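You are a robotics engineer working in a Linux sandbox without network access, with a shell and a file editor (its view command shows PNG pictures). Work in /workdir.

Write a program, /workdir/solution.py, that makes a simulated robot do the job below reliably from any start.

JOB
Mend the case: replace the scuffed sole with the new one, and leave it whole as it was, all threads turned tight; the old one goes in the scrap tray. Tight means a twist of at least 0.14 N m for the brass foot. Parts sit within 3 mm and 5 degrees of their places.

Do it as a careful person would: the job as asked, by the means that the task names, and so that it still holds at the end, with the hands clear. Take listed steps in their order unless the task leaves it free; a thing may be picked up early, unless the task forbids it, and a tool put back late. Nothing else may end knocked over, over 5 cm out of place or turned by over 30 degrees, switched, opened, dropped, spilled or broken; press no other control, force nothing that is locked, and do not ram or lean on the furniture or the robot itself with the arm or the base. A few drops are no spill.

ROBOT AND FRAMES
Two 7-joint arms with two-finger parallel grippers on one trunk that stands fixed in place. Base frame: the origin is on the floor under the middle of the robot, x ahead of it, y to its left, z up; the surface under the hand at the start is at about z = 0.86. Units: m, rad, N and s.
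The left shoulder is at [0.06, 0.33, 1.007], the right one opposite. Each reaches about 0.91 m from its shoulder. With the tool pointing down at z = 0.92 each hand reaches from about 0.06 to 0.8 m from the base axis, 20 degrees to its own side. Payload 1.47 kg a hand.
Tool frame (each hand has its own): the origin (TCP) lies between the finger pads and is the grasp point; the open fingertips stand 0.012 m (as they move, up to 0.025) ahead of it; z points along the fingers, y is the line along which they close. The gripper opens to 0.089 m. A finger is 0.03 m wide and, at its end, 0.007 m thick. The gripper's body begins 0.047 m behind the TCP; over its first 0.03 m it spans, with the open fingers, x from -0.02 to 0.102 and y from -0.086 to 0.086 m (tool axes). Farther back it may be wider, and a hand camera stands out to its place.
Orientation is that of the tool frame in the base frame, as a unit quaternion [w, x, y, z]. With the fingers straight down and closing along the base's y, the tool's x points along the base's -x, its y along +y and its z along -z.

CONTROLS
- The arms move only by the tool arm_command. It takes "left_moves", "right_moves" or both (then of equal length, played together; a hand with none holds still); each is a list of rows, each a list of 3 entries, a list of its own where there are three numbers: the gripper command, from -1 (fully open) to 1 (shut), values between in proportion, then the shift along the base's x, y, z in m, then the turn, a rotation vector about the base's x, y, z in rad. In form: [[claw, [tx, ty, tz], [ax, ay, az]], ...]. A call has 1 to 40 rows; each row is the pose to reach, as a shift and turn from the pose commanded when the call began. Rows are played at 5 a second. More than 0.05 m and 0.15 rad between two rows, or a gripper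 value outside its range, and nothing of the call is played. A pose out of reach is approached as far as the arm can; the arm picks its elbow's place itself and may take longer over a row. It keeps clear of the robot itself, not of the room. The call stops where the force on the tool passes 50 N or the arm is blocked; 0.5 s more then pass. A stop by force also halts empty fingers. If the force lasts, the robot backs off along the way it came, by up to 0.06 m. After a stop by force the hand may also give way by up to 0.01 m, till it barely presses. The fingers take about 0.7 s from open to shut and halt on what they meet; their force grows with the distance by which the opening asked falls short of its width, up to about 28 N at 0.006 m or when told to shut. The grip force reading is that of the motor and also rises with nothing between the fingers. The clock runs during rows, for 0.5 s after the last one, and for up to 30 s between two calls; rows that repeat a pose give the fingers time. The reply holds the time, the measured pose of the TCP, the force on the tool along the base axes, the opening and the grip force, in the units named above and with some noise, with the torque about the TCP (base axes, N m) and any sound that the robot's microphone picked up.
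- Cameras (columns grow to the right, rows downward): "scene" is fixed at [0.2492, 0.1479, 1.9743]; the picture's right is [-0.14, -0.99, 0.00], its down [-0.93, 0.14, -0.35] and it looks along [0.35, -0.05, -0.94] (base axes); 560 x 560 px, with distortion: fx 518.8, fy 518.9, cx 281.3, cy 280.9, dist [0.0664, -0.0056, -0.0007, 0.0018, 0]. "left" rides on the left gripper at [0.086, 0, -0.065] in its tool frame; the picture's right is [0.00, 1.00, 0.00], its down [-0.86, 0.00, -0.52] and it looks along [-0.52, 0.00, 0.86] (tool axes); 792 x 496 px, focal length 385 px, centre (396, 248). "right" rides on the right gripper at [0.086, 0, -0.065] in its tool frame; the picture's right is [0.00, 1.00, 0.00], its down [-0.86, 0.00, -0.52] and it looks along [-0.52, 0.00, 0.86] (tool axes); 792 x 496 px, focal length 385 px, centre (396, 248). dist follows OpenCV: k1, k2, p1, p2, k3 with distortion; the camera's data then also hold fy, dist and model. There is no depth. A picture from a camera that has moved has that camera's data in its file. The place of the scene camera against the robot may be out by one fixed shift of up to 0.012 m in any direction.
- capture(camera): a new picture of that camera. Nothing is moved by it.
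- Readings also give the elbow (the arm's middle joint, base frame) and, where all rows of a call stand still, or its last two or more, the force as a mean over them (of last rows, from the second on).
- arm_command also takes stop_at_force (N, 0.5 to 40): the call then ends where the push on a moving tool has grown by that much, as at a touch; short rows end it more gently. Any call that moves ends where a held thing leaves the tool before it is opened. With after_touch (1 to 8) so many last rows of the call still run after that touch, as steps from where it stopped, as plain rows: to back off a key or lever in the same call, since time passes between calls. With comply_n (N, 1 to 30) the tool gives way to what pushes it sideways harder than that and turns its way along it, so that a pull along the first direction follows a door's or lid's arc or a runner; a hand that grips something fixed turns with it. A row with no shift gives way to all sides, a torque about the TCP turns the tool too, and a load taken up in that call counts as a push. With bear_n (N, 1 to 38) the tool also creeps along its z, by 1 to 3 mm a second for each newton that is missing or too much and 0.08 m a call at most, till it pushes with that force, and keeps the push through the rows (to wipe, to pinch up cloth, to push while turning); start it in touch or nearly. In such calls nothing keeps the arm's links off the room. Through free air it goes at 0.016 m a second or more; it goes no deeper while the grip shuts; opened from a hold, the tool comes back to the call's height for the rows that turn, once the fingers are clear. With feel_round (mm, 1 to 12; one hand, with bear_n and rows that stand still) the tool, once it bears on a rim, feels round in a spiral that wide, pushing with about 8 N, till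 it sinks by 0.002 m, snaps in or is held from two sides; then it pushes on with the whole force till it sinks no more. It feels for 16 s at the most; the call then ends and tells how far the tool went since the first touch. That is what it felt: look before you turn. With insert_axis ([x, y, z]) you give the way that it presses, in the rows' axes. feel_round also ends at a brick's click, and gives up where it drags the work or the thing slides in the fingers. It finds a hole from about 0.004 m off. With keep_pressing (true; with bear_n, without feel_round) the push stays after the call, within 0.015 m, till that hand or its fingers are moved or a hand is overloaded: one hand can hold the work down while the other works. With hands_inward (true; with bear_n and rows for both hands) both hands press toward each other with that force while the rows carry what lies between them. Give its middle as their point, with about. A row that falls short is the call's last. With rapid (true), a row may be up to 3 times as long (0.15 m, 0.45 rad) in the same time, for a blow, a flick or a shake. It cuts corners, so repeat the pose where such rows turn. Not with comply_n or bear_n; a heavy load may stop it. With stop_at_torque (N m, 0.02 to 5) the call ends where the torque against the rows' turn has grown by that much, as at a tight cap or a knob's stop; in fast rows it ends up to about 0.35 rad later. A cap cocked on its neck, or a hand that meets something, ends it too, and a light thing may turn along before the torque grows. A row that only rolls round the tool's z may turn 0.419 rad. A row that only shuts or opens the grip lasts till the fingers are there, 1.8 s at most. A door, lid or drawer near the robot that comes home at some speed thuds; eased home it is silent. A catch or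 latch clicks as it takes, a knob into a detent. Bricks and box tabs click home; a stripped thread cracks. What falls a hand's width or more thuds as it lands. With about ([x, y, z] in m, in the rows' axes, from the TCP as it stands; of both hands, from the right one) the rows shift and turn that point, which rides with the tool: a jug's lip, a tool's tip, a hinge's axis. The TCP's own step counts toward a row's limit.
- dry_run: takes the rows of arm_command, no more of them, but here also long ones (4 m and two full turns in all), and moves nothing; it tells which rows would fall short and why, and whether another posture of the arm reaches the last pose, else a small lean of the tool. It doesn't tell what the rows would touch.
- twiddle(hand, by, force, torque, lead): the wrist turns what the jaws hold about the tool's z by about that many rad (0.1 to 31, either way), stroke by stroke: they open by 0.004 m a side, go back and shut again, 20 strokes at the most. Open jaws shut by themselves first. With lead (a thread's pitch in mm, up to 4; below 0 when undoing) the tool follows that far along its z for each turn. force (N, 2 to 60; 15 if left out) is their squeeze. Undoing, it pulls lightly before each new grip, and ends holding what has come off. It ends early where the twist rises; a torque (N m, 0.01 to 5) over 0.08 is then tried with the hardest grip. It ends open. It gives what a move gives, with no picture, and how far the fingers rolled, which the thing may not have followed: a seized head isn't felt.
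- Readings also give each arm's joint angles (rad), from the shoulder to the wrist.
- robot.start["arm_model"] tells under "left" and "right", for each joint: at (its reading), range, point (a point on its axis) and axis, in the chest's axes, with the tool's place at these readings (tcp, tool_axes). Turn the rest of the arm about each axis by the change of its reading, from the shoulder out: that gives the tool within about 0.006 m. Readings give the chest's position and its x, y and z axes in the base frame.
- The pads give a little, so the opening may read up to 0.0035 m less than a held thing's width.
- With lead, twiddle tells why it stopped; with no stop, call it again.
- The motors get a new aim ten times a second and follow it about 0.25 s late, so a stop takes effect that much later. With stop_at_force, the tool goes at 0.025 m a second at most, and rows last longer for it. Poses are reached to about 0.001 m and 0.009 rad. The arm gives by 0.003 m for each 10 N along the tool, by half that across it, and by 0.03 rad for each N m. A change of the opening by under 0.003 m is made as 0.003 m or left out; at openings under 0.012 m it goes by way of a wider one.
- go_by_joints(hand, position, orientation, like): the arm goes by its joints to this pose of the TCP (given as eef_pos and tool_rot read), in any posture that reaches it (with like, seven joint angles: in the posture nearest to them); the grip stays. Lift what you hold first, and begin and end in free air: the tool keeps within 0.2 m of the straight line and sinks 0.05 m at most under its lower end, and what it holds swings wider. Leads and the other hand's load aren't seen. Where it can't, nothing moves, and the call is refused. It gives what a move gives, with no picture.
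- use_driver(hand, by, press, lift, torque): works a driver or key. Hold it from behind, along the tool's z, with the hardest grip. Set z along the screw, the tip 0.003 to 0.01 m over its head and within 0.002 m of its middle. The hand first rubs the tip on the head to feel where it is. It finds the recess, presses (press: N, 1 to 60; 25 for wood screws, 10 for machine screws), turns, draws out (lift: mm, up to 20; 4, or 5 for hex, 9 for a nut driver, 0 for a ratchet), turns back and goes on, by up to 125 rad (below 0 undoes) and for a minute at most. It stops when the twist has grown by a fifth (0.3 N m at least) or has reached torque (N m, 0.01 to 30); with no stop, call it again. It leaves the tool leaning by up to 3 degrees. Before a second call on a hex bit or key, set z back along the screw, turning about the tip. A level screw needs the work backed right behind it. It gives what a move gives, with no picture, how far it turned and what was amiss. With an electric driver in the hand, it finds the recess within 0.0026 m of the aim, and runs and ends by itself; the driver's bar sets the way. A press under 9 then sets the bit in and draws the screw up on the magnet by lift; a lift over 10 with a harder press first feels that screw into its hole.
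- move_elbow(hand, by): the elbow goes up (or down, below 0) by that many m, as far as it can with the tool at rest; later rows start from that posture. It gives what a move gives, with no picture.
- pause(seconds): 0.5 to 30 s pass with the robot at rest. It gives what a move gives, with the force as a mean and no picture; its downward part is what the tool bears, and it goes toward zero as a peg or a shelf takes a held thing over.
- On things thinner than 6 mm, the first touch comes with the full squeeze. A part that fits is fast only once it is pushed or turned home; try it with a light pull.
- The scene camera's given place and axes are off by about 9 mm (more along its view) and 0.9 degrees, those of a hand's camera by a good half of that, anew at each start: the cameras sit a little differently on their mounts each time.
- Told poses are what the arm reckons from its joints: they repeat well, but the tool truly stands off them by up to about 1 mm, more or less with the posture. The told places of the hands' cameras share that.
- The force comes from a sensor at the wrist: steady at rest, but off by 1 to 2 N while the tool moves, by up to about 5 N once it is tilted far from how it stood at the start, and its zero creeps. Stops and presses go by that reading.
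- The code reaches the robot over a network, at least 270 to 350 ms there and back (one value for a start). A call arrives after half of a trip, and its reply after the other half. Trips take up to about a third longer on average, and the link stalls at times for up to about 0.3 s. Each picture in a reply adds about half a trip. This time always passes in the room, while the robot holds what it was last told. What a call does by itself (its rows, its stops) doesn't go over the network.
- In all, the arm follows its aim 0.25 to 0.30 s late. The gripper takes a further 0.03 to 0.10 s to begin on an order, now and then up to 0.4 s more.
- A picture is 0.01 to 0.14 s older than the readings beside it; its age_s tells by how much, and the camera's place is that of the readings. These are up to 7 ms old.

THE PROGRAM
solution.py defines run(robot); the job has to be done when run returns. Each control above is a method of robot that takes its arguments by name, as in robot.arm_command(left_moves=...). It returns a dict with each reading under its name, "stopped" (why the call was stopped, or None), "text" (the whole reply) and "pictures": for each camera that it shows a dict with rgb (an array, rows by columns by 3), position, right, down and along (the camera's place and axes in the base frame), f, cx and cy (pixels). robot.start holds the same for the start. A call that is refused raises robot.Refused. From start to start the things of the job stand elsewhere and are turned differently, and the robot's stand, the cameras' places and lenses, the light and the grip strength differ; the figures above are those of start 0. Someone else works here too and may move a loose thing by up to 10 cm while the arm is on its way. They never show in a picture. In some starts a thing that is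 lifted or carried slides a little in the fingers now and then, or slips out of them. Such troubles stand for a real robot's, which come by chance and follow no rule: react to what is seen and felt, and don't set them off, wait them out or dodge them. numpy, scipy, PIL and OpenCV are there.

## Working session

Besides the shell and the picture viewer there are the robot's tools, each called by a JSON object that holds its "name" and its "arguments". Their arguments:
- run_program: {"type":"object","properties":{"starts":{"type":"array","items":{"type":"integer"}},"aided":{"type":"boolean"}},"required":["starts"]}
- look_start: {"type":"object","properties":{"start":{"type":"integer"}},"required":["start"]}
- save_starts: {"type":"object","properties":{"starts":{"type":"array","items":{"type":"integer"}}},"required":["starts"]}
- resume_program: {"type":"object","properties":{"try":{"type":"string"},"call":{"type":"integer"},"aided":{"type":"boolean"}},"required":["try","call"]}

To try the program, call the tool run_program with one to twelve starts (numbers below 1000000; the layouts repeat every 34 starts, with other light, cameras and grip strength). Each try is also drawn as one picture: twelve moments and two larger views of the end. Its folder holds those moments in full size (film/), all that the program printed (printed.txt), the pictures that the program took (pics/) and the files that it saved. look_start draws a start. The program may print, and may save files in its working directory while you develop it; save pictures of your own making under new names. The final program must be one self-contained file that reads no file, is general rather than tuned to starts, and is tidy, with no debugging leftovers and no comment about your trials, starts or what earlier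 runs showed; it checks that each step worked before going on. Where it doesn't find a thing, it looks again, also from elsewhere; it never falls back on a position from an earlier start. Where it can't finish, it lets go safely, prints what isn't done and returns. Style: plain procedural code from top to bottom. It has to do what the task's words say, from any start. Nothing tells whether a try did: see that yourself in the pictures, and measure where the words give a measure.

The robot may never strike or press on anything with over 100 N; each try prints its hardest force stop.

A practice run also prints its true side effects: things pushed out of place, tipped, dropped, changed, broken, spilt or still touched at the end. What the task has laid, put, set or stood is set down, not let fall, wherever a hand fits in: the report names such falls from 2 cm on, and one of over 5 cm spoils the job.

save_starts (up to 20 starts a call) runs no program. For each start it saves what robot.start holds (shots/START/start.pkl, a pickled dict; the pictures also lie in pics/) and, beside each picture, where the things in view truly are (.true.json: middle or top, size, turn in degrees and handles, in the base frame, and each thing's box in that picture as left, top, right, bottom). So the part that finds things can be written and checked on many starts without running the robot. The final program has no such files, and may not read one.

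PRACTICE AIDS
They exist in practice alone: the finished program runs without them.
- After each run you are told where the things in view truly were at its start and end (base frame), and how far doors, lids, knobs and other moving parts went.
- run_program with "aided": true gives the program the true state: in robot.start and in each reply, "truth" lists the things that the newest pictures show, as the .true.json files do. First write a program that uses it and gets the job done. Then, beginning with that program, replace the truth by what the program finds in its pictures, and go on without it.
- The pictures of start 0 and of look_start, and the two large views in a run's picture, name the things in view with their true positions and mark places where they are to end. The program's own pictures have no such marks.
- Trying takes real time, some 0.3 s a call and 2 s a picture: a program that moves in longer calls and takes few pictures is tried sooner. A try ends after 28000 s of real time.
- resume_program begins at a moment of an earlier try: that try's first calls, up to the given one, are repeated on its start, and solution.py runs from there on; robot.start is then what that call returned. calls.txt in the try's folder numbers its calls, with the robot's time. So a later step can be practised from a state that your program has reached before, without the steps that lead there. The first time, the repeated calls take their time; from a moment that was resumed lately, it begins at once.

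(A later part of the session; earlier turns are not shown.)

```bash
cd /workdir && sed -n 1,520p src/d_job.py
```

```text
# ---------------------------------------------------------------- knowing where things are

LOOKOUTS = [("left", (0.24, 0.30, 1.26), np.pi + 0.3), ("right", (0.24, -0.10, 1.26), np.pi),
            ("right", (0.48, -0.12, 1.20), np.pi), ("left", (0.50, 0.36, 1.21), np.pi + 0.3),
            ("right", (0.62, -0.20, 1.25), 0.2), ("left", (0.62, 0.15, 1.25), -0.3), ("left", (0.62, 0.45, 1.25), 0.2)]
NEAR_TABLE = plane_grid(np.array([0.36, 0.1, TABLE]), (0.08, 0.35), 0.01).reshape(-1, 3)
REST = {"left": np.array([0.30, 0.48, 1.17]), "right": np.array([0.30, -0.48, 1.17])}


def rest(hand):
    travel(hand, REST[hand], tool_axes(outward(hand, REST[hand])), OPEN)


def survey():
    """Find the case, the new sole and the tray, and map the bare table."""
    wanted = {"case": (RIM_EDGES, SOLE_TOP, is_rim), "new sole": (SOLE, BOARD_TOP, is_loose_sole),
              "tray": (TRAY, TABLE, is_tray)}
    found = {name: (None, 0) for name in wanted}
    views = []
    for hand, place, facing in LOOKOUTS:
        if len(views) >= 4:
            if all(score > 0.6 for _, score in found.values()):
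                break
            rest("left" if hand == "right" else "right")
        fly(hand, np.array(place), tool_axes(facing), OPEN)
        if len(views) < 2:
            state["gain"][hand] = WOOD / colour_at(look(hand), NEAR_TABLE)
        views.append(look(hand))
        for name, (shape, z, accept) in wanted.items():
            found[name] = max(found[name], locate(views[-1], shape, np.array([0.58, 0.12, z]), 0.55, accept), key=score_of)
    for name, (pose, _) in found.items():
        if pose is None:
            raise Stuck(f"the {name} was not found")
        state[name] = pose
    note("survey", [(n, np.round(p[0], 3), round(np.degrees(yaw_of(p))), round(s, 2)) for n, (p, s) in found.items()])
    state["case"] = level(state["case"], CASE_TOP)
    case = box(state["case"], (-0.115, 0.115), (-0.085, 0.085), (-0.1, 0.025))
    state["bare"] = bare_table([hiding(view, [case]) for view in views]) | footprint(state["case"], CASE_HALF + 0.028)
    state["bare"] &= 1 - footprint(state["new sole"], HALF + 0.01)
    rest("right")


def find(hand, name, shape, heights, accept, askew=False):
    """Look closely at a thing, where it was last seen or else from all round there; returns the picture."""
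    last = state[name]
    guess = at_height(last[0], heights[0]), last[1]
    above, start = at_height(last[0], TRAVEL + 0.06), outward(hand, last[0])
    lookouts = [(above + out * about_z(start + a)[:, 0], start + a)
                for out, a in ((0, 0), (0.12, 1.5), (0.12, -1.5), (0.12, 0), (0.1, 2.9))]
    for _ in range(12):
        if guess is not None:
            place = at_height(guess[0], max(guess[0][2] + 0.125, TRAVEL))
            facing = heading(guess[1][:, 2]) if tilt_of(guess) > 0.5 else facing_out(hand, place, yaw_of(guess) + np.pi / 2)
        elif lookouts:
            place, facing = lookouts.pop(0)
        else:
            break
        with suppress(Stuck):
            travel(hand, place, tool_axes(facing), OPEN)
        view = look(hand)
        found = None, 0
        for z in heights:
            if found[1] < 0.75:
                found = max(found, locate(view, shape, at_height(place, z), 0.13 if guess else 0.25, accept), key=score_of)
        if askew and found[1] < 0.85:
            leaning = best_fit(view, shape, askew_guesses(view, place, 0.35), ASKEW, accept)
            found = leaning if leaning[1] > max(found[1], 0.6) else found
        pose = found[0]
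        note("find", name, pose and (np.round(pose[0] * 1000, 1), round(np.degrees(yaw_of(pose)), 2), round(np.degrees(tilt_of(pose)))), round(found[1], 2))
        again = pose and guess and apart(pose[0], guess[0]) < 0.03 and abs(wrap(yaw_of(pose) - yaw_of(guess), np.pi)) < 0.3
        if again and found[1] > 0.5:
            state[name] = pose[0], pose[1] @ about_z(np.pi * (pose[1][:, 0] @ last[1][:, 0] < 0))
            return view
        guess = None if again else pose
    raise Stuck(f"the {name} was not found")


def find_plate(hand, name, heights):
    """Find the rim or a sole, level or askew, without taking the other sole or the case for it."""
    edges, shape, looks_right = (RIM_EDGES, RIM, is_rim) if name == "rim" else (SOLE_EDGES, SOLE, is_sole)
    twin = state.get({"old sole": "new sole", "new sole": "old sole"}.get(name))

    def accept(view, pose):
        in_case = distance_to(state["case"], CASE_HALF - 0.02, pose[0]) == 0 and pose[0][2] < CASE_TOP - 0.008
        return not in_case and (twin is None or apart(pose[0], twin[0]) > 0.03) and looks_right(view, pose)

    find(hand, name, edges if over_case(state[name][0]) else shape, heights, accept, askew=True)


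def case_cover():
    """The shape by which the case is known at this stage, its height, and the test for it."""
    return {"rim": (RIM_EDGES, SOLE_TOP, is_rim), "sole": (SOLE_EDGES, CASE_TOP, is_sole),
            "nothing": (PANEL, CASE_TOP, is_panel)}[state["cover"]]


def find_case():
    shape, z, accept = case_cover()
    view = find("left", "case", shape, [z], accept)
    state["case"] = level(fit(view, shape, level(state["case"], z))[0], CASE_TOP)
    note("case", np.round(state["case"][0] * 1000, 1), round(np.degrees(yaw_of(state["case"])), 2))
    return view


def stud(number, z):
    return at_height(state["case"][0] + state["case"][1] @ STUDS[number], z)


def over_case(place):
    return place[2] > CASE_TOP - 0.02


def knobs():
    """The tops of the soles' knobs."""
    soles = [state[name] for name in ("new sole", "old sole") if name in state]
    return [place + 0.026 * axes[:, 2] for place, axes in soles + [state["case"]]]


def is_knob(view, spot):
    sole = locate(view, SOLE, at_height(spot, BOARD_TOP), 0.024, is_sole)[0]
    return sole is not None and apart(sole[0], spot) < 0.019


def loose_feet(view):
    """Where this picture shows feet that are not accounted for, on the case or round it."""
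    post = ((-0.012, 0.012), (-0.012, 0.012), (-0.021, 0.001))
    known = knobs()[-1:] + [foot + UP * 0.018 for foot in state["feet"] + state["no foot"]]
    known += [stud(number, RIM_TOP + 0.018) for number in state["capped"]]
    view = hiding(view, [box((top, np.eye(3)), *post) for top in known])
    high = brass_spots(view, at_height(state["case"][0], RIM_TOP + 0.005), HALF + 0.008, yaw_of(state["case"]))
    view = hiding(view, [box(state["case"], (-0.114, 0.114), (-0.072, 0.072), (-0.1, 0.012))])
    low = brass_spots(view, at_height(view["tool"][0], TABLE + 0.01), (0.28, 0.28))
    low = [at_height(spot, TABLE) for spot in low if 0.12 < apart(spot, SHOULDER["left"]) < 0.8]
    high = [at_height(spot, RIM_TOP + 0.002 if distance_to(state["case"], WINDOW - 0.006, spot) else SOLE_TOP) for spot in high]
    return high + [spot for spot in low if not is_knob(view, spot)]


def find_foot():
    """Find the first of the loose feet from straight above, where it was last seen or else further round."""
    def two_views(spot):
        near_case = distance_to(state["case"], CASE_HALF, spot) < 0.1
        facing = heading(spot - centre) if near_case else outward("left", spot)
        return [(at_height(spot, TRAVEL), facing + angle) for angle in (0, 1.3)]

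    last = state["feet"].pop(0)
    centre, yaw = at_height(state["case"][0], TRAVEL + 0.05), yaw_of(state["case"])
    round_case = [(centre + 0.12 * about_z(yaw + a)[:, 0], yaw + a) for a in np.arange(4) * np.pi / 2]
    wider = [(np.array([x, y, centre[2]]), 0) for x in (0.36, 0.6) for y in (-0.1, 0.22, 0.54)]
    lookouts = two_views(last) + [at for ats in (round_case, wider) for at in sorted(ats, key=lambda at: apart(at[0], last))]
    noticed = []
    while lookouts:
        place, facing = lookouts.pop(0)
        travel("left", place, tool_axes(facing), 0.06)
        spots = sorted(loose_feet(look("left")), key=lambda spot: apart(spot, place))
        note("foot seen", *[np.round(spot * 1000, 1) for spot in spots])
        if spots and apart(spots[0], place) < 0.03:
            return spots[0]
        spots = [spot for spot in spots if all(apart(spot, other) > 0.02 for other in noticed)]
        noticed += spots
        lookouts = [at for spot in spots for at in two_views(spot)] + lookouts
    raise Stuck("a foot was not found")


def calibrate(hand, sole, lowest):
    """Learn how a hand's camera sits on its mount, from views all round the old sole; tells whether they agree."""
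    views = []
    for above, angle, aside in ((0, 0, 0), (0.03, -0.75, -0.03), (0.03, -2.2, 0.03), (0.095, -2.2, 0),
                                (0.03, 2.2, -0.03), (0.03, 0.75, 0.03)):
        axes = tool_axes(outward(hand, sole[0]) + angle)
        fly(hand, sole[0] + UP * (lowest + above) + aside * axes[:, 1], axes, OPEN)
        views.append(look(hand))
    correction = scuff_correction(views, sole)
    note("correction", correction)
    if correction is not None:
        state["correction"][hand] = correction
    return correction is not None


# ---------------------------------------------------------------- room on the table

def distance_to(pose, half, points):
    """How far points lie outside an upright box, seen from above."""
    local = abs((points - pose[0]) @ level(pose, 0)[1])[..., :2]
    return np.linalg.norm(np.maximum(local - half, 0), axis=-1)


def footprint(pose, half):
    return (distance_to(pose, half, MAP) == 0).astype(np.uint8)


def free_table():
    free = state["bare"].copy()
    taken = [(state["tray"], TRAY_HALF + 0.005)] + state["unfit"]
    taken += [(state[name], HALF + 0.01) for name in ("new sole", "old sole", "rim") if name in state]
    taken += [((foot, np.eye(3)), np.full(2, 0.015)) for foot in state["feet"]]
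    for pose, half in taken:
        free &= 1 - footprint(pose, half)
    return free


def free_spot(half, off_case, near, hands=("left",), reserved=()):
    """The middle of a free rectangle of the table in easy reach, as near to a point as may be."""
    free = free_table() & (distance_to(state["case"], CASE_HALF, MAP) > 0.035)
    for pose, size in reserved:
        free &= 1 - footprint(pose, size)
    cost = np.linalg.norm((MAP - near)[..., :2], axis=-1)
    for hand in hands:
        reach = np.linalg.norm((MAP - SHOULDER[hand])[..., :2], axis=-1)
        cost += 10 * np.maximum(reach - 0.56, 0) + 10 * np.maximum(0.24 - reach, 0)
    cost += 10 * np.maximum(off_case - distance_to(state["case"], CASE_HALF, MAP), 0)
    best = np.full(cost.shape, np.inf)
    for margin, price in ((0.008, 0.3), (0.018, 0.12), (0.03, 0)):
        columns, rows = 2 * np.ceil((np.array(half) + margin) / CELL).astype(int) + 1
        fits = cv2.erode(free, np.ones((rows, columns), np.uint8), borderValue=0) > 0
        best[fits] = cost[fits] + price
    if best.min() > 1.8:
        raise Stuck("there is no room left on the table")
    return MAP[np.unravel_index(best.argmin(), best.shape)]


def plate_spot(name):
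    """Where to lay the rim or a sole, long side across; the old sole passes from hand to hand there."""
    sole = free_spot(HALF[::-1], 0.12, np.array([0.3, -0.05, 0]), ("left", "right")), about_z(np.pi / 2)
    if name != "rim":
        return sole
    return free_spot(HALF[::-1], 0.12, state["case"][0], reserved=[(sole, HALF)]), about_z(np.pi / 2)


def foot_spot(half, off_case=0.155):
    """Where to put a foot; a parked one stays clear of the places for the plates."""
    parking = half < 0.03 and "old sole" not in state
    reserved = [(plate_spot(name), HALF + 0.03) for name in ("old sole", "rim")] if parking else []
    return free_spot((half, half), off_case, state["case"][0], reserved=reserved)


def working_place(clear_of=None):
    """Where the case has to stand for all its feet to be in reach of the upright left hand, or to leave room round a place."""
    place, axes = state["case"]
    blocked = MAP[free_table() == 0]
    blocked = blocked[distance_to(state["case"], CASE_HALF, blocked) < 0.25]
    margin = min(0.014, distance_to(state["case"], CASE_HALF, blocked).min(initial=1))
    best = np.inf, place
    for direction in np.radians(np.arange(0, 360, 7.5)):
        for way in np.arange(0, 0.2, 0.01):
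            trial = place + about_z(direction)[:, 0] * way
            if distance_to((trial, axes), CASE_HALF, blocked).min(initial=1) < margin:
                break
            reach = max(apart(trial + axes @ corner, SHOULDER["left"]) for corner in STUDS)
            cost = way + 0.08 * (way > 0) + 4 * max(reach - 0.615, 0)
            if clear_of is not None:
                cost += 12 * max(0.09 - distance_to((trial, axes), CASE_HALF, clear_of), 0)
            if cost < best[0]:
                best = cost, trial
    return best[1]


ORIGIN = np.zeros(3), np.eye(3)
BODY = np.r_[patch(ORIGIN, np.linspace(-0.02, 0.105, 9), np.linspace(-0.086, 0.086, 11), -0.047),
             box(ORIGIN, np.linspace(-0.042, 0.12, 9), np.linspace(-0.07, 0.07, 8), (-0.08, -0.11, -0.15, -0.2))]
FINGERS = np.r_[box(ORIGIN, np.linspace(-0.015, 0.015, 5), (-0.029, -0.02, -0.014, 0.014, 0.02, 0.029), (0.022, 0.01)),
                box(ORIGIN, (-0.015, 0, 0.015), (-0.04, -0.02, 0.02, 0.04), (0, -0.02))]
FACINGS = np.arange(16) * np.pi / 8


def obstacles():
    """Upright boxes that stand in a hand's way: pose, half sizes and top."""
    def frame(pose, outer, inner, top):
        middle, width = (outer + inner) / 2, (outer - inner) / 2
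        return [((pose[0] + pose[1][:, k] * middle[k] * side, pose[1]), np.where(np.arange(2) == k, width, outer), top)
                for k in (0, 1) for side in (-1, 1)]

    posts = [(top, 0.011) for top in knobs() + [foot + UP * 0.016 for foot in state["feet"]]]
    posts += [(stud(n, RIM_TOP + 0.016), 0.011) if n in state["capped"] else (stud(n, STUD_TOP), 0.003) for n in range(4)]
    return ([(state["case"], CASE_HALF + 0.002, CASE_TOP - 0.005)] + frame(state["case"], HALF, WINDOW, RIM_TOP)
            + frame(state["tray"], TRAY_HALF, TRAY_HALF - 0.006, TABLE + 0.03)
            + [((top, np.eye(3)), half, top[2]) for top, half in posts])


def room(pose, points):
    """How near these points of a hand come to anything in the way; below 0 they are inside it."""
    points = pose[0] + points @ pose[1].T
    return min(np.c_[abs((points - at[0]) @ level(at, 0)[1])[:, :2] - half, points[:, 2] - top].max(1).min()
               for at, half, top in obstacles())


def awkwardness(hand, pose):
    """How badly a pose suits the arm, and how near it brings the hand to other things."""
    twist = abs(wrap(facing_and_lean(pose[1])[0] - outward(hand, pose[0])))
    reach = apart(pose[0], SHOULDER[hand])
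    wrist = np.linalg.norm(pose[0] - WRIST_BACK * pose[1][:, 2] - SHOULDER[hand])
    return (100 * max(0.025 - room(pose, BODY), 0) + 0.3 * twist + 5 * max(twist - 2.4, 0) + 3 * reach
            + 20 * max(0.2 - reach, 0) + 40 * max(0.33 - wrist, 0) + 60 * max(wrist - WRIST_REACH, 0))


def handiest(hand, poses):
    return min(poses, key=lambda pose: awkwardness(hand, pose))


# ---------------------------------------------------------------- picking up and putting down

def backed_off(pose, by):
    return pose[0] - by * pose[1][:, 2], pose[1]


def grasp(hand, pose, ease=0.002, slack=0.01):
    """From just behind a pose, go along the fingers till their tips touch, ease off and shut.

    Where nothing is touched within the slack, the fingers shut at the pose itself."""
    ahead = pose[1][:, 2]
    move(hand, *backed_off(pose, min(tool(hand)[0][2] - pose[0][2], 0.035) / -ahead[2]), step=0.01)
    short = lower(hand, pose[0][2] - 0.003, beyond=slack + 0.002, way=ahead)
    if short > 0.017:
        shift(hand, -0.03 * ahead)
        return False
    shift(hand, UP * ease + ahead * (short if short < -slack else 0))
    set_gap(hand, SHUT)
    return holds(hand)


def let_go(hand):
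    set_gap(hand, 0.036)
    shift(hand, -0.04 * tool(hand)[1][:, 2])


def lift(hand, height=0.035):
    """Lift what is held, stopping if it catches; tells whether it came along."""
    for _ in range(3):
        start = tool(hand)[0][2]
        reply = shift(hand, UP * height, step=0.003, stop_at_force=9)
        height -= tool(hand)[0][2] - start
        if not holds(hand) or not reply["stopped"] or height < 0.002:
            break
    return holds(hand) and height < 0.005


def pick_plate(hand, name, shape, accept, grips, gap):
    """Pick up the rim or a sole by the handiest of its grips, after a last look from close by."""
    for _ in range(3):
        grip = handiest(hand, grips(state[name]))
        travel(hand, grip[0] + UP * 0.05, grip[1], gap)
        view = look(hand)
        slack = ASKEW if tilt_of(state[name]) > 0.1 else LOOSE
        pose, on_edge, _ = max((fit(view, shape, state[name], slack, (*wide, 16, 12, 8, 6, 4, 3, 2, 2))
                                for wide in ((), (30, 22), (50, 40, 30, 22))), key=score_of)
        note("close", name, np.round(pose[0] * 1000, 1), round(np.degrees(yaw_of(pose)), 2), round(np.degrees(tilt_of(pose))), round(on_edge, 2))
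        if on_edge < 0.5 or not accept(view, pose):
            return False
        state[name] = pose
        closer = min(grips(pose), key=lambda other: np.linalg.norm(other[0] - grip[0]) + abs(other[1] - grip[1]).sum())
        if apart(closer[0], grip[0]) < 0.015:
            break
    if grasp(hand, closer) and reading(hand, "finger_gap") < GRIP_WIDTH + 0.004:
        state["grip"] = compose(inverse(tool(hand)), pose)
        if lift(hand):
            place, axes = tool(hand)
            return tilt_of(pose) < 0.1 or carry_plate(hand, name, at_height(place, TRAVEL + 0.1), axes)
    if holds(hand):
        lower(hand, closer[0][2])
    let_go(hand)
    return False


def square_axes(pose, across):
    """The most upright hands that close along one of a plate's axes; over a steep plate, only that facing downhill."""
    y = pose[1][:, across]
    z = (y * y[2] - UP) / np.sqrt(1 - y[2] ** 2)
    choices = [np.c_[side * np.cross(y, z), side * y, z] for side in (-1, 1)]
    return [axes for axes in choices if axes[:, 0] @ pose[1][:, 2] > -0.3]


def tips_at(pose, point, axes):
    """The hand's pose with these axes whose fingertips reach down to a point of a plate."""
    cosine = min(-axes[:, 2] @ pose[1][:, 2], 1)
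    height = 0.01 * cosine + 0.015 * np.sqrt(1 - cosine ** 2)
    return pose[0] + pose[1] @ (point + UP * height) - 0.014 * axes[:, 2], axes


def knob_grips(hand, pose, goal=None):
    """Grips on a sole's knob: square to the sole, or leaning outward for a far place."""
    far = pose if goal is None else goal
    leaning = within_reach(hand, far[0] + UP * 0.075, tool_axes(outward(hand, far[0])))
    if np.linalg.norm(facing_and_lean(leaning)[1]) < 0.01 or tilt_of(pose) > 0.45:
        choices = square_axes(pose, int(abs(pose[1][2, 0]) > max(0.15, abs(pose[1][2, 1]))))
    else:
        choices = [about_z(yaw_of(pose) - yaw_of(far) + way) @ leaning for way in ([0] if goal is None else [0, np.pi])]
    return [tips_at(pose, UP * 0.0095, axes) for axes in choices]


def pick_sole(hand, name, goal=None):
    shape = SOLE_EDGES if over_case(state[name][0]) else SOLE
    return pick_plate(hand, name, shape, is_sole, lambda pose: knob_grips(hand, pose, goal), 0.042)


def rim_grips(pose):
    """Grips on a long bar, a little toward the camera's end, so that the corner holes stay in sight.

    A rim that stands steeply on a long bar is taken by a short one."""
    if abs(pose[1][2, 1]) > max(0.33, abs(pose[1][2, 0])):
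        return [tips_at(pose, [0.0955 * side, 0, 0.003], axes) for axes in square_axes(pose, 0) for side in (-1, 1)]
    return [tips_at(pose, [0.018 * np.sign(axes[:, 0] @ pose[1][:, 0]), BAR * side, 0.003], axes)
            for axes in square_axes(pose, 1) for side in (-1, 1)]


def pick_rim():
    return pick_plate("left", "rim", RIM_EDGES, is_rim, rim_grips, 0.036)


def in_hand(view, shape):
    """Measure anew how the held plate sits in the fingers; returns its pose, or None if it is unclear."""
    expected = compose(view["tool"], state["grip"])
    pose, score, _ = fit(view, shape, expected, IN_HAND, (8, 6, 4, 3, 2, 2))
    pivot = view["tool"][0] + 0.015 * view["tool"][1][:, 2]
    changes = [turn(view["tool"][1] @ [0, tilt, angle]) for angle in (0, 0.1, -0.1, 0.25, -0.25) for tilt in (0, 0.1, -0.1)]
    for change in changes if score < 0.85 else []:
        start = pivot + change @ (expected[0] - pivot), change @ expected[1]
        slid, on_edge, _ = fit(view, shape, start, IN_HAND, (30, 22, 16, 10, 6, 4, 3, 2, 2))
        if on_edge > score + 0.06:
            pose, score = slid, on_edge
    note("in hand", np.round(compose(inverse(expected), pose)[0] * 1000, 2), np.round(np.degrees(Rotation.from_matrix(expected[1].T @ pose[1]).as_rotvec()), 2), round(score, 2))
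    if score < 0.55:
        return None
    state["grip"] = compose(inverse(view["tool"]), pose)
    return pose


def hand_for(hand, pose, ways=(0, np.pi)):
    """The hand's pose that brings the held plate to this one, in the handiest of these ways round."""
    return handiest(hand, [compose((pose[0], pose[1] @ about_z(way)), inverse(state["grip"])) for way in ways])


def carry_plate(hand, name, place, axes):
    """Carry the held plate, and keep track of where it is if it slips."""
    held = travel(hand, place, axes)
    state[name] = compose(tool(hand), state["grip"])
    return held


def put_down(hand, name, shape, goal):
    """Carry the held plate to a level pose and let go of it there, if it touches at the right height."""
    place, axes = hand_for(hand, goal)
    if not carry_plate(hand, name, place + UP * 0.06, axes):
        return False
    in_hand(look(hand), shape)
    place, axes = hand_for(hand, goal)
    move(hand, place + UP * 0.045, axes)
    if not holds(hand):
        return False
    if abs(lower(hand, place[2], beyond=0.016)) > 0.012:
        shift(hand, UP * 0.04)
        return False
    state[name] = level(compose(tool(hand), state["grip"]), goal[0][2])
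    placed = holds(hand)
    let_go(hand)
    return placed


def aslant_spot(hand, name):
    """Where a plate that sits aslant in the fingers can be laid flat with the arm at ease."""
    hands = {hand, "right"} if name == "old sole" else {hand}
    spots = []
    for near in plane_grid(np.array([0.45, 0.2, TABLE]), (0.15, 0.3), 0.15).reshape(-1, 3):
        for half, yaw in ((HALF, 0), (HALF[::-1], np.pi / 2)):
            with suppress(Stuck):
                spots.append((free_spot(half, 0.12, near, hands), about_z(yaw)))
    return min(spots or [plate_spot(name)], key=lambda spot: awkwardness(hand, hand_for(hand, spot)))


def lay_aside(hand, name, shape):
    """Put the held plate on a free part of the table."""
    for _ in range(3):
        state.pop(name, None)
        spot = plate_spot(name) if state["grip"][1][2, 2] < -0.87 else aslant_spot(hand, name)
        if put_down(hand, name, shape, spot):
            return True
        if not holds(hand):
            return False
        state["unfit"].append((spot, HALF))
    raise Stuck(f"the {name} could not be put down")


def fit_over_studs(name, shape, pieces, seat, ways):
    """Thread the held plate over the four studs, down to its seat, and let go of it."""
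    cover, z, _ = case_cover()
    place, axes = hand_for("left", level(state["case"], STUD_TOP + 0.06), ways)
    if not carry_plate("left", name, place - 0.015 * axes[:, 0], axes):
        return
    view = look("left")
    held = in_hand(view, shape)
    if held is None:
        return
    view = hiding(view, [box(held, *piece) for piece in pieces])
    pose, on_edge, in_sight = fit(view, cover, level(state["case"], z), (0.002, 0.002, 1e-5, 1e-4, 1e-4, 0.02), (6, 4, 3, 2, 2))
    note("case under", np.round((pose[0] - state["case"][0]) * 1000, 2), round(np.degrees(yaw_of(pose) - yaw_of(state["case"])), 2), round(on_edge, 2), round(in_sight, 2))
    if on_edge < 0.45 or apart(pose[0], state["case"][0]) > 0.003:
        return
    for x, y in ((0, 0), (0.8, 0), (-0.8, 0), (0, 0.8), (0, -0.8), (1, 1), (-1, -1), (1, -1), (-1, 1)):
        goal = compose(level(state["case"], STUD_TOP + 0.003), (np.array([x, y, 0]) / 1000, np.eye(3)))
        place, axes = hand_for("left", goal, ways)
        move("left", place + UP * 0.004, axes, step=0.02)
        if not holds("left") or in_hand(look("left"), shape) is None:
            return
        place, axes = hand_for("left", goal, ways)
        move("left", place, axes)
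        short = lower("left", place[2] - (STUD_TOP + 0.003 - seat), force=7, beyond=0.003)
        note("short", short)
        state[name] = compose(tool("left"), state["grip"])
        if short < 0.003:
            return let_go("left")
        shift("left", UP * (place[2] - tool("left")[0][2]), step=0.005)


# ---------------------------------------------------------------- loose feet

FOOT_GRIP = 0.0275
LYING = 0.0175  # an opening under this holds a foot end to end


def foot_grip(place, facing, lean=0.0, ahead=0.0):
    """The pose whose fingertips stand round a foot; lean raises the camera's side, and the foot lies ahead to that side."""
    axes = tool_axes(facing, -lean * about_z(facing)[:, 1])
    height = FOOT_GRIP + 0.025 * (np.cos(lean) - 1) + 0.015 * abs(np.sin(lean))
```

```bash
cd /workdir && sed -n 521,1001p src/d_job.py
```

```text
    return at_height(place - axes @ [ahead, 0, 0.019], place[2] + height), axes


def low_way(poses):
    """The same way, just high enough for a held foot to clear the flat things on the table and the case."""
    heights = []
    for at, axes in poses:
        points = at_height(at, 0) + np.r_[BODY, FINGERS] @ axes.T
        near = distance_to(state["case"], CASE_HALF, points) < 0.025
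        heights.append((RIM_TOP + 0.037 - points[near, 2]).max(initial=TABLE + FOOT_GRIP + 0.042))
    heights = [poses[0][0][2], *np.maximum(heights[:-1], heights[1:]), poses[-1][0][2]]
    return [(at_height(at, z), axes) for (at, axes), arrive, leave in zip(poses, heights, heights[1:])
            for z in np.linspace(leave, arrive, int(abs(leave - arrive) / 0.025 + 1.6))[::-1]]


def carry_foot(place, axes):
    """Carry the held foot slowly and low, since one that falls far can roll off the table; tells whether it is still held."""
    if holds("left"):
        move("left", place, within_reach("left", place, axes), step=0.02, reshape=low_way)
    return holds("left") and (np.linalg.norm(tool("left")[0] - place) < 0.008 or travel("left", place, axes))


def failed_grips(place):
    return [facing for spot, facing in state["missed"] if apart(spot, place) < 0.008]


def missed(place):
    """Let go after a grip that failed; a place where that goes on happening holds no foot."""
    let_go("left")
    state["feet"].insert(0, place)
    state["missed"].append((place, yaw_of(tool("left"))))
    if len(failed_grips(place)) >= 4:
        state["no foot"].append(place)


def set_foot_down(pose):
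    """Lower the held foot from over a pose till it touches, and let go; tells whether it came down there."""
    if holds("left") and abs(lower("left", pose[0][2], beyond=0.016)) > 0.012 and holds("left"):
        shift("left", UP * 0.04)
        state["unfit"].append(((pose[0], np.eye(3)), np.full(2, 0.03)))
        return False
    placed = holds("left")
    place, axes = tool("left")
    state["feet"].insert(0, at_height(place + 0.019 * axes[:, 2], TABLE))
    let_go("left")
    return placed


def move_foot(half):
    """Put the held foot on a free part of the table, with this much room round it."""
    for _ in range(3):
        spot = foot_spot(half)
        axes = tool("left")[1]
        lean = np.arcsin(axes[2, 0])
        place, axes = handiest("left", [foot_grip(spot, a, lean) for a in FACINGS])
        carry_foot(place + UP * 0.04, axes)
        placed = set_foot_down((place, axes))
        if not holds("left"):
            return placed
    raise Stuck("a foot could not be put down")


def cramped_grip(place):
    """The grip on a foot that keeps the hand clear of things, reaches low at the foot, and has not failed yet."""
    failed = failed_grips(place)
    best = np.inf, None
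    for facing, lean, ahead in product(FACINGS, (0, -0.2, -0.38), (0, -0.007, 0.006)):
        at, axes = foot_grip(place, facing, lean, ahead)
        grip = at, axes if lean else within_reach("left", at, axes)
        cost = (awkwardness("left", grip) + 300 * max(0.01 - room(grip, FINGERS), 0) + 800 * max(0.008 - room(grip, BODY), 0)
                + 25 * abs(ahead) + 150 * (1 + len(failed)) * lean * (ahead - 0.015)
                + 2 * sum(abs(wrap(facing - other, np.pi)) < 0.2 for other in failed))
        if cost < best[0]:
            best = cost, grip
    return best[1]


def fetch_foot(place):
    """Bring a foot out of a cramped place to an open one; if it is hard to get at, draw the case away from it meanwhile."""
    near_case = distance_to(state["case"], CASE_HALF, place) < 0.12
    if near_case and failed_grips(place) and not over_case(place):
        slide_case(clear_of=place)
    grip = cramped_grip(place)
    note("fetch", np.round(np.degrees(facing_and_lean(grip[1])[0])), np.round(grip[1][2, 0], 2), round(room(grip, BODY), 3), round(room(grip, FINGERS), 3))
    travel("left", *backed_off(grip, max(0.04, SOLE_TOP - grip[0][2])), 0.04)
    out = UP if over_case(place) else -grip[1][:, 2]
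    if not grasp("left", grip, ease=0.001, slack=0.0035):
        missed(place)
    elif shift("left", 0.04 * out, step=0.004, stop_at_force=4.5)["stopped"] and holds("left"):
        move("left", grip[0], grip[1], step=0.005, stop_at_force=4.5)
        missed(place)
    elif move_foot(0.05) and near_case:
        return slide_case()
    if near_case:
        find_case()


def square_up():
    """Grip the foot from side after side, till it is centred and held across its round side.

    Tells whether it stands on end; one that lies or leans has different widths."""
    width, angle = reading("left", "finger_gap"), np.pi / 2
    for count in range(14):
        set_gap("left", 0.038)
        roll("left", angle - np.pi * (wrist_roll("left") + angle > 1.6))
        set_gap("left", SHUT)
        before, width = width, reading("left", "finger_gap")
        note("widths", before, width)
        across = LYING < width < GRIP_WIDTH + 0.0008
        square = across and angle > 1 and (abs(width - before) < 0.001 or before < LYING)
        if square and count:
            return before > LYING
        if not holds("left") or across and count > 5:
            break
        angle = np.pi / 2 if square or angle < 1 or width < LYING else np.pi / 6
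    return False


def tip_foot():
    """Give the held foot a quarter turn, end over end, at an open place of the table."""
    spot = foot_spot(0.05, 0.2)
    facing = min(FACINGS, key=lambda a: sum(awkwardness("left", foot_grip(spot, a, lean)) for lean in (-0.35, 0.96)))
    place, axes = foot_grip(spot, facing + np.pi * (np.cos(yaw_of(tool("left")) - facing) < 0))
    carry_foot(place + UP * 0.04, axes)
    if not set_foot_down((place, axes)):
        return
    grip = foot_grip(state["feet"].pop(0), facing, -0.35, -0.003)
    fly("left", *backed_off(grip, 0.04), 0.045)
    if grasp("left", grip, ease=0.001):
        shift("left", UP * 0.02)
        grip = foot_grip(spot, facing, 0.96)
        move("left", grip[0] + UP * 0.02, grip[1])
    set_foot_down(grip)


def pick_foot():
    """Pick up the first of the loose feet, upright and centred in the fingers, however it lies."""
    for _ in range(12):
        place = find_foot()
        nearest = min(range(4), key=lambda number: apart(place, stud(number, 0)))
        if over_case(place) and apart(place, stud(nearest, 0)) < 0.007 and not failed_grips(place):
            if unscrew(nearest, fell_back=True):
                move_foot(0.02)
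            else:
                find_case()
                missed(place)
            continue
        grips = [foot_grip(place, a) for a in FACINGS]
        if over_case(place) or apart(place, SHOULDER["left"]) > 0.62 or min(room(grip, np.r_[BODY, FINGERS]) for grip in grips) < 0.005:
            fetch_foot(place)
            continue
        grip = handiest("left", grips)
        travel("left", *backed_off(grip, 0.045), 0.044)
        view = look("left")
        spot = min(loose_feet(view), key=lambda other: apart(other, place), default=place)
        (found, _), on_edge, _ = fit(view, FOOT, (spot, np.eye(3)), (0.003, 0.003, 1e-5, 1e-4, 1e-4, 1e-4))
        note("foot", np.round(found * 1000, 1), np.round((found - spot) * 1000, 1), round(on_edge, 2))
        upside_down = bore_shows(view, found)
        standing = apart(spot, place) < 0.015 and grasp("left", (found + UP * FOOT_GRIP, grip[1])) and square_up()
        if not holds("left"):
            missed(spot)
        elif tool("left")[0][2] > TABLE + FOOT_GRIP + 0.0015:
            move_foot(0.05)
        elif upside_down or not standing:
            tip_foot()
        elif lift("left", 0.02):
            return
        else:
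            set_foot_down(grip)
    raise Stuck("a foot could not be picked up")


def park_foot():
    """Stand the held foot on the table, last in the row of loose feet; find it again if it slips."""
    for _ in range(6):
        if move_foot(0.02):
            state["feet"].append(state["feet"].pop(0))
            return
        pick_foot()
    raise Stuck("a foot could not be put down")


# ---------------------------------------------------------------- the threads

FOOT_GAP = 0.033
ROLL_LIMIT = 2.75
THREAD = 19.0  # the turn from the start of the thread to tight


def stroke(way, back=ROLL_LIMIT):
    """Wind back with open fingers, grip the foot, and turn it till the wrist's end or a rise of the twist.

    Returns how far it was turned, and whether the twist stopped it."""
    if abs(way * back + wrist_roll("left")) > 0.3:
        set_gap("left", FOOT_GAP)
        roll("left", -way * back - wrist_roll("left"))
    set_gap("left", SHUT)
    start = yaw_of(tool("left"))
    angle = way * ROLL_LIMIT - wrist_roll("left")
    reply = roll("left", angle, PITCH * angle / (2 * np.pi), stop_at_torque=0.12)
    return (way * (yaw_of(tool("left")) - start) + 0.2) % (2 * np.pi) - 0.2, reply["stopped"]


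def turns_tight():
    """Twist the foot on with a measured torque, well over what counts as tight; tells whether it held against that."""
    set_gap("left", FOOT_GAP)
    reply = call("twiddle", hand="left", by=6, force=30, torque=0.2, lead=1000 * PITCH)
    return "rose to the torque" in str(reply["stopped"])


def stud_by_rim(view, number):
    """Where the rim's edges put this stud, or None if that is not where it was last seen."""
    pose, on_edge, _ = fit(view, RIM_EDGES, level(state["case"], SOLE_TOP), KNOWN, (8, 6, 4, 3, 2))
    place = pose[0] + pose[1] @ STUDS[number] + UP * (CASE_TOP - SOLE_TOP)
    note("over stud", np.round((place - stud(number, CASE_TOP)) * 1000, 2), round(on_edge, 2), 1)
    return place if on_edge > 0.45 and apart(place, stud(number, 0)) < 0.004 else None


def unscrew(number, fell_back=False):
    """Turn a foot off its stud and lift it clear; tells whether it is off, in the hand or not."""
    place = stud(number, RIM_TOP + FOOT_GRIP)
    axes = tool_axes(outward("left", place))
    travel("left", place + UP * 0.03, axes, FOOT_GAP)
    if stud_by_rim(look("left"), number) is None:
        return False
    move("left", place + UP * 0.019, axes)
    if lower("left", place[2], beyond=0.001) > 0.005:
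        shift("left", UP * 0.03)
        return False
    unloaded = reading("left", "ft_force")[2]
    set_gap("left", SHUT)
    turned, stopped = THREAD * fell_back, True
    for _ in range(12):
        if not holds("left"):
            return True
        if stopped and turned < 12:
            roll("left", min(1.0, ROLL_LIMIT - wrist_roll("left")))
        elif stopped:
            # A foot that has dropped onto the start of its thread only turns out after it has been turned in.
            turned = THREAD - stroke(-1, back=0)[0]
        angle, stopped = stroke(1)
        turned += angle
        note("turned", turned)
        if turned > THREAD + 1 and not stopped:
            for pulls in range(1, 4):
                shift("left", UP * 0.001)
                if unloaded - reading("left", "ft_force")[2] > 3:
                    break
            else:
                if lift("left", 0.025) or not holds("left"):
                    return True
                break
            shift("left", -UP * 0.001 * pulls)
    let_go("left")
    return False


def start_foot(number):
    """Set the held foot on a stud, down to where its thread begins."""
    hover = stud(number, STUD_TOP + FOOT_GRIP + 0.021)
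    sightings = []
    for angle in (-np.pi / 2, np.pi / 2):
        axes = tool_axes(outward("left", hover) + angle)
        if not carry_foot(hover, axes):
            return False
        view = look("left")
        view = hiding(view, [box(view["tool"], (-0.012, 0.012), (-0.012, 0.012), (0.009, 0.028))])
        place = stud_by_rim(view, number)
        if place is None:
            return False
        sightings.append(stud_near(view, place))
    centre = np.mean(sightings, axis=0)
    thread = STUD_TOP - 0.0056 + FOOT_GRIP
    for radius, angle in [(0, 0)] + [(0.001, a * np.pi / 2) for a in (0, 2, 1, 3)] + [(0.002, a * np.pi / 3) for a in range(6)]:
        move("left", at_height(centre, thread + 0.008) + radius * about_z(angle)[:, 0], axes, step=0.01)
        short = lower("left", thread, force=6, beyond=0.003)
        note("short", short, np.round((tool("left")[0] - centre)[:2] * 1000, 2))
        if short < 0.0022 or not holds("left"):
            return holds("left")
        shift("left", UP * 0.004)
    return False


def tighten():
    """Run the foot under the hand down its thread and turn it tight; tells whether that worked."""
    turned = 0.0
    for _ in range(8):
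        angle, stopped = stroke(-1)
        turned += angle
        note("turned", turned)
        if not holds("left") or stopped and turned > 12:
            break
    tight = holds("left") and turned > 12 and any(turns_tight() for _ in range(3))
    let_go("left")
    return tight


# ---------------------------------------------------------------- the steps of the job

def slide_case(back=False, clear_of=None):
    """Draw the case over the table by its knob, to where it can be worked on or back from there."""
    for _ in range(5):
        find_case()
        way = -state["slid"] if back else working_place(clear_of) - state["case"][0]
        if np.linalg.norm(way) < 0.02:
            return
        place, axes = handiest("left", knob_grips("left", state["case"]))
        travel("left", place + UP * 0.04, axes, 0.045)
        if grasp("left", (place, axes)):
            shift("left", way, step=0.006, stop_at_force=15)
            moved = at_height(tool("left")[0] - place, 0)
            state["case"] = state["case"][0] + moved, state["case"][1]
            state["slid"] = state["slid"] + moved
        let_go("left")
    raise Stuck("the case did not slide")


def get_ready():
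    """Find the parts, bring the case within reach, and learn how the left camera sits."""
    survey()
    for _ in range(3):
        slide_case()
        if calibrate("left", state["case"], 0.06):
            return
    raise Stuck("the hand camera's views of the case do not agree")


def take_foot_off(number):
    for attempt in range(5):
        slide_case()
        if unscrew(number, fell_back=attempt > 2):
            state["capped"].discard(number)
            return park_foot()
    raise Stuck("a foot did not come off")


def take_rim_off():
    find_case()
    state["rim"] = level(state["case"], SOLE_TOP)
    for _ in range(6):
        if pick_rim() and lay_aside("left", "rim", RIM):
            state["cover"] = "sole"
            return
        find_plate("left", "rim", [SOLE_TOP, STUD_TOP, TABLE])
    raise Stuck("the rim did not come off")


def take_old_sole_off():
    find_case()
    state["old sole"] = state["case"]
    for _ in range(6):
        if pick_sole("left", "old sole") and lay_aside("left", "old sole", SOLE):
            state["cover"] = "nothing"
            return
        find_plate("left", "old sole", [CASE_TOP, STUD_TOP, TABLE])
    raise Stuck("the old sole did not come off")


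def scrap_old_sole():
    rest("left")
    find_plate("right", "old sole", [TABLE])
    calibrate("right", level(state["old sole"], TABLE), 0.095)
    placed = False
    for _ in range(9):
        find("right", "tray", TRAY, [TABLE], is_tray)
        find_plate("right", "old sole", [TABLE])
        corners = patch(state["old sole"], (-0.099, 0.099), (-0.057, 0.057), 0)
        if placed and distance_to(state["tray"], TRAY_HALF - 0.003, corners).max() == 0:
            return rest("right")
        goal = level(state["tray"], TRAY_FLOOR) if lies_flat("old sole") else None
        placed = pick_sole("right", "old sole", goal) and goal and put_down("right", "old sole", SOLE, goal)
        if holds("right"):
            lay_aside("right", "old sole", SOLE)
    raise Stuck("the old sole is not in the tray")


def lies_flat(name):
    """Whether a plate was last seen lying flat at the table's level."""
    return not over_case(state[name][0]) and tilt_of(state[name]) < 0.1


def seated(name, seat):
    """Whether a plate was last seen lying flat at its seat, square on the case."""
    corners = patch(state[name], (-0.1, 0.1), (-0.06, 0.06), 0)
    note("seated", np.round((corners[:, 2] - seat) * 1000, 1), np.round(distance_to(state["case"], np.array([0.1, 0.06]), corners) * 1000, 1))
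    return abs(corners[:, 2] - seat).max() < 0.006 and distance_to(state["case"], np.array([0.1, 0.06]), corners).max() < 0.006


def put_new_sole_on():
    for _ in range(10):
        find_plate("left", "new sole", [BOARD_TOP, CASE_TOP, STUD_TOP])
        if seated("new sole", CASE_TOP):
            state["case"], state["cover"] = level(state.pop("new sole"), CASE_TOP, state["case"]), "sole"
            return
        flat = lies_flat("new sole")
        if flat:
            find_case()
        if pick_sole("left", "new sole") and flat and state["grip"][1][2, 2] < -0.97 and abs(state["grip"][1][0, 0]) < 0.3:
            fit_over_studs("new sole", SOLE, [((-0.105, 0.105), (-0.062, 0.062), (0, 0.005))], CASE_TOP, (0, np.pi))
        if holds("left"):
            lay_aside("left", "new sole", SOLE)
    raise Stuck("the new sole did not go on")


def put_rim_on():
    bars = [((-0.105, 0.105), (0.036 * side, 0.062 * side), (0, 0.007)) for side in (-1, 1)]
    bars += [((0.086 * side, 0.105 * side), (-0.062, 0.062), (0, 0.007)) for side in (-1, 1)]
    for attempt in range(10):
        find_plate("left", "rim", [TABLE, SOLE_TOP, STUD_TOP])
        if seated("rim", SOLE_TOP):
            state["case"], state["cover"] = level(state.pop("rim"), CASE_TOP, state["case"]), "rim"
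            return
        flat = lies_flat("rim")
        if flat:
            slide_case()
        if pick_rim() and flat:
            fit_over_studs("rim", RIM, bars, SOLE_TOP, (0,) if attempt < 3 else (0, np.pi))
        if holds("left"):
            lay_aside("left", "rim", RIM)
    raise Stuck("the rim did not go on")


def screw_foot_on(number):
    for _ in range(6):
        slide_case()
        pick_foot()
        if not start_foot(number):
            shift("left", UP * 0.02)
            move_foot(0.02)
        elif tighten():
            state["capped"].add(number)
            return
        else:
            take_foot_off(number)
    raise Stuck("a foot did not go on")


def give_up():
    """Set down whatever is held, and clear the hands."""
    for hand in SHOULDER:
        with suppress(Stuck, state["robot"].Refused):
            if holds(hand):
                lower(hand, TABLE + FOOT_GRIP)
                let_go(hand)
            rest(hand)


def run(robot):
    state.clear()
    state.update({"robot": robot, "reading": robot.start, "cover": "rim", "capped": {0, 1, 2, 3}, "slid": np.zeros(3),
                  "feet": [], "missed": [], "no foot": [], "unfit": []})
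    state["aim"] = {hand: tool(hand) for hand in SHOULDER}
    state["gap"] = {hand: OPEN for hand in SHOULDER}
    state["gain"] = {hand: np.ones(3) for hand in SHOULDER}
    state["correction"] = {hand: np.zeros(6) for hand in SHOULDER}
    to_do = ["take the feet off", "take the rim off", "take the old sole off", "put the old sole in the tray",
             "put the new sole on", "put the rim on", "screw the feet tight", "put the case back in its place"]
    try:
        get_ready()
        for number in range(4):
            take_foot_off(number)
        to_do.pop(0)
        take_rim_off()
        to_do.pop(0)
        take_old_sole_off()
        to_do.pop(0)
        scrap_old_sole()
        to_do.pop(0)
        put_new_sole_on()
        to_do.pop(0)
        put_rim_on()
        to_do.pop(0)
        for number in range(4):
            screw_foot_on(number)
        to_do.pop(0)
        slide_case(back=True)
        rest("left")
        print("Done: the new sole is on, the feet are tight, and the old sole is in the tray.")
    except (Stuck, robot.Refused) as trouble:
        print(f"Stopped: {trouble}. Not done: {', '.join(to_do)}.")
        give_up()
```

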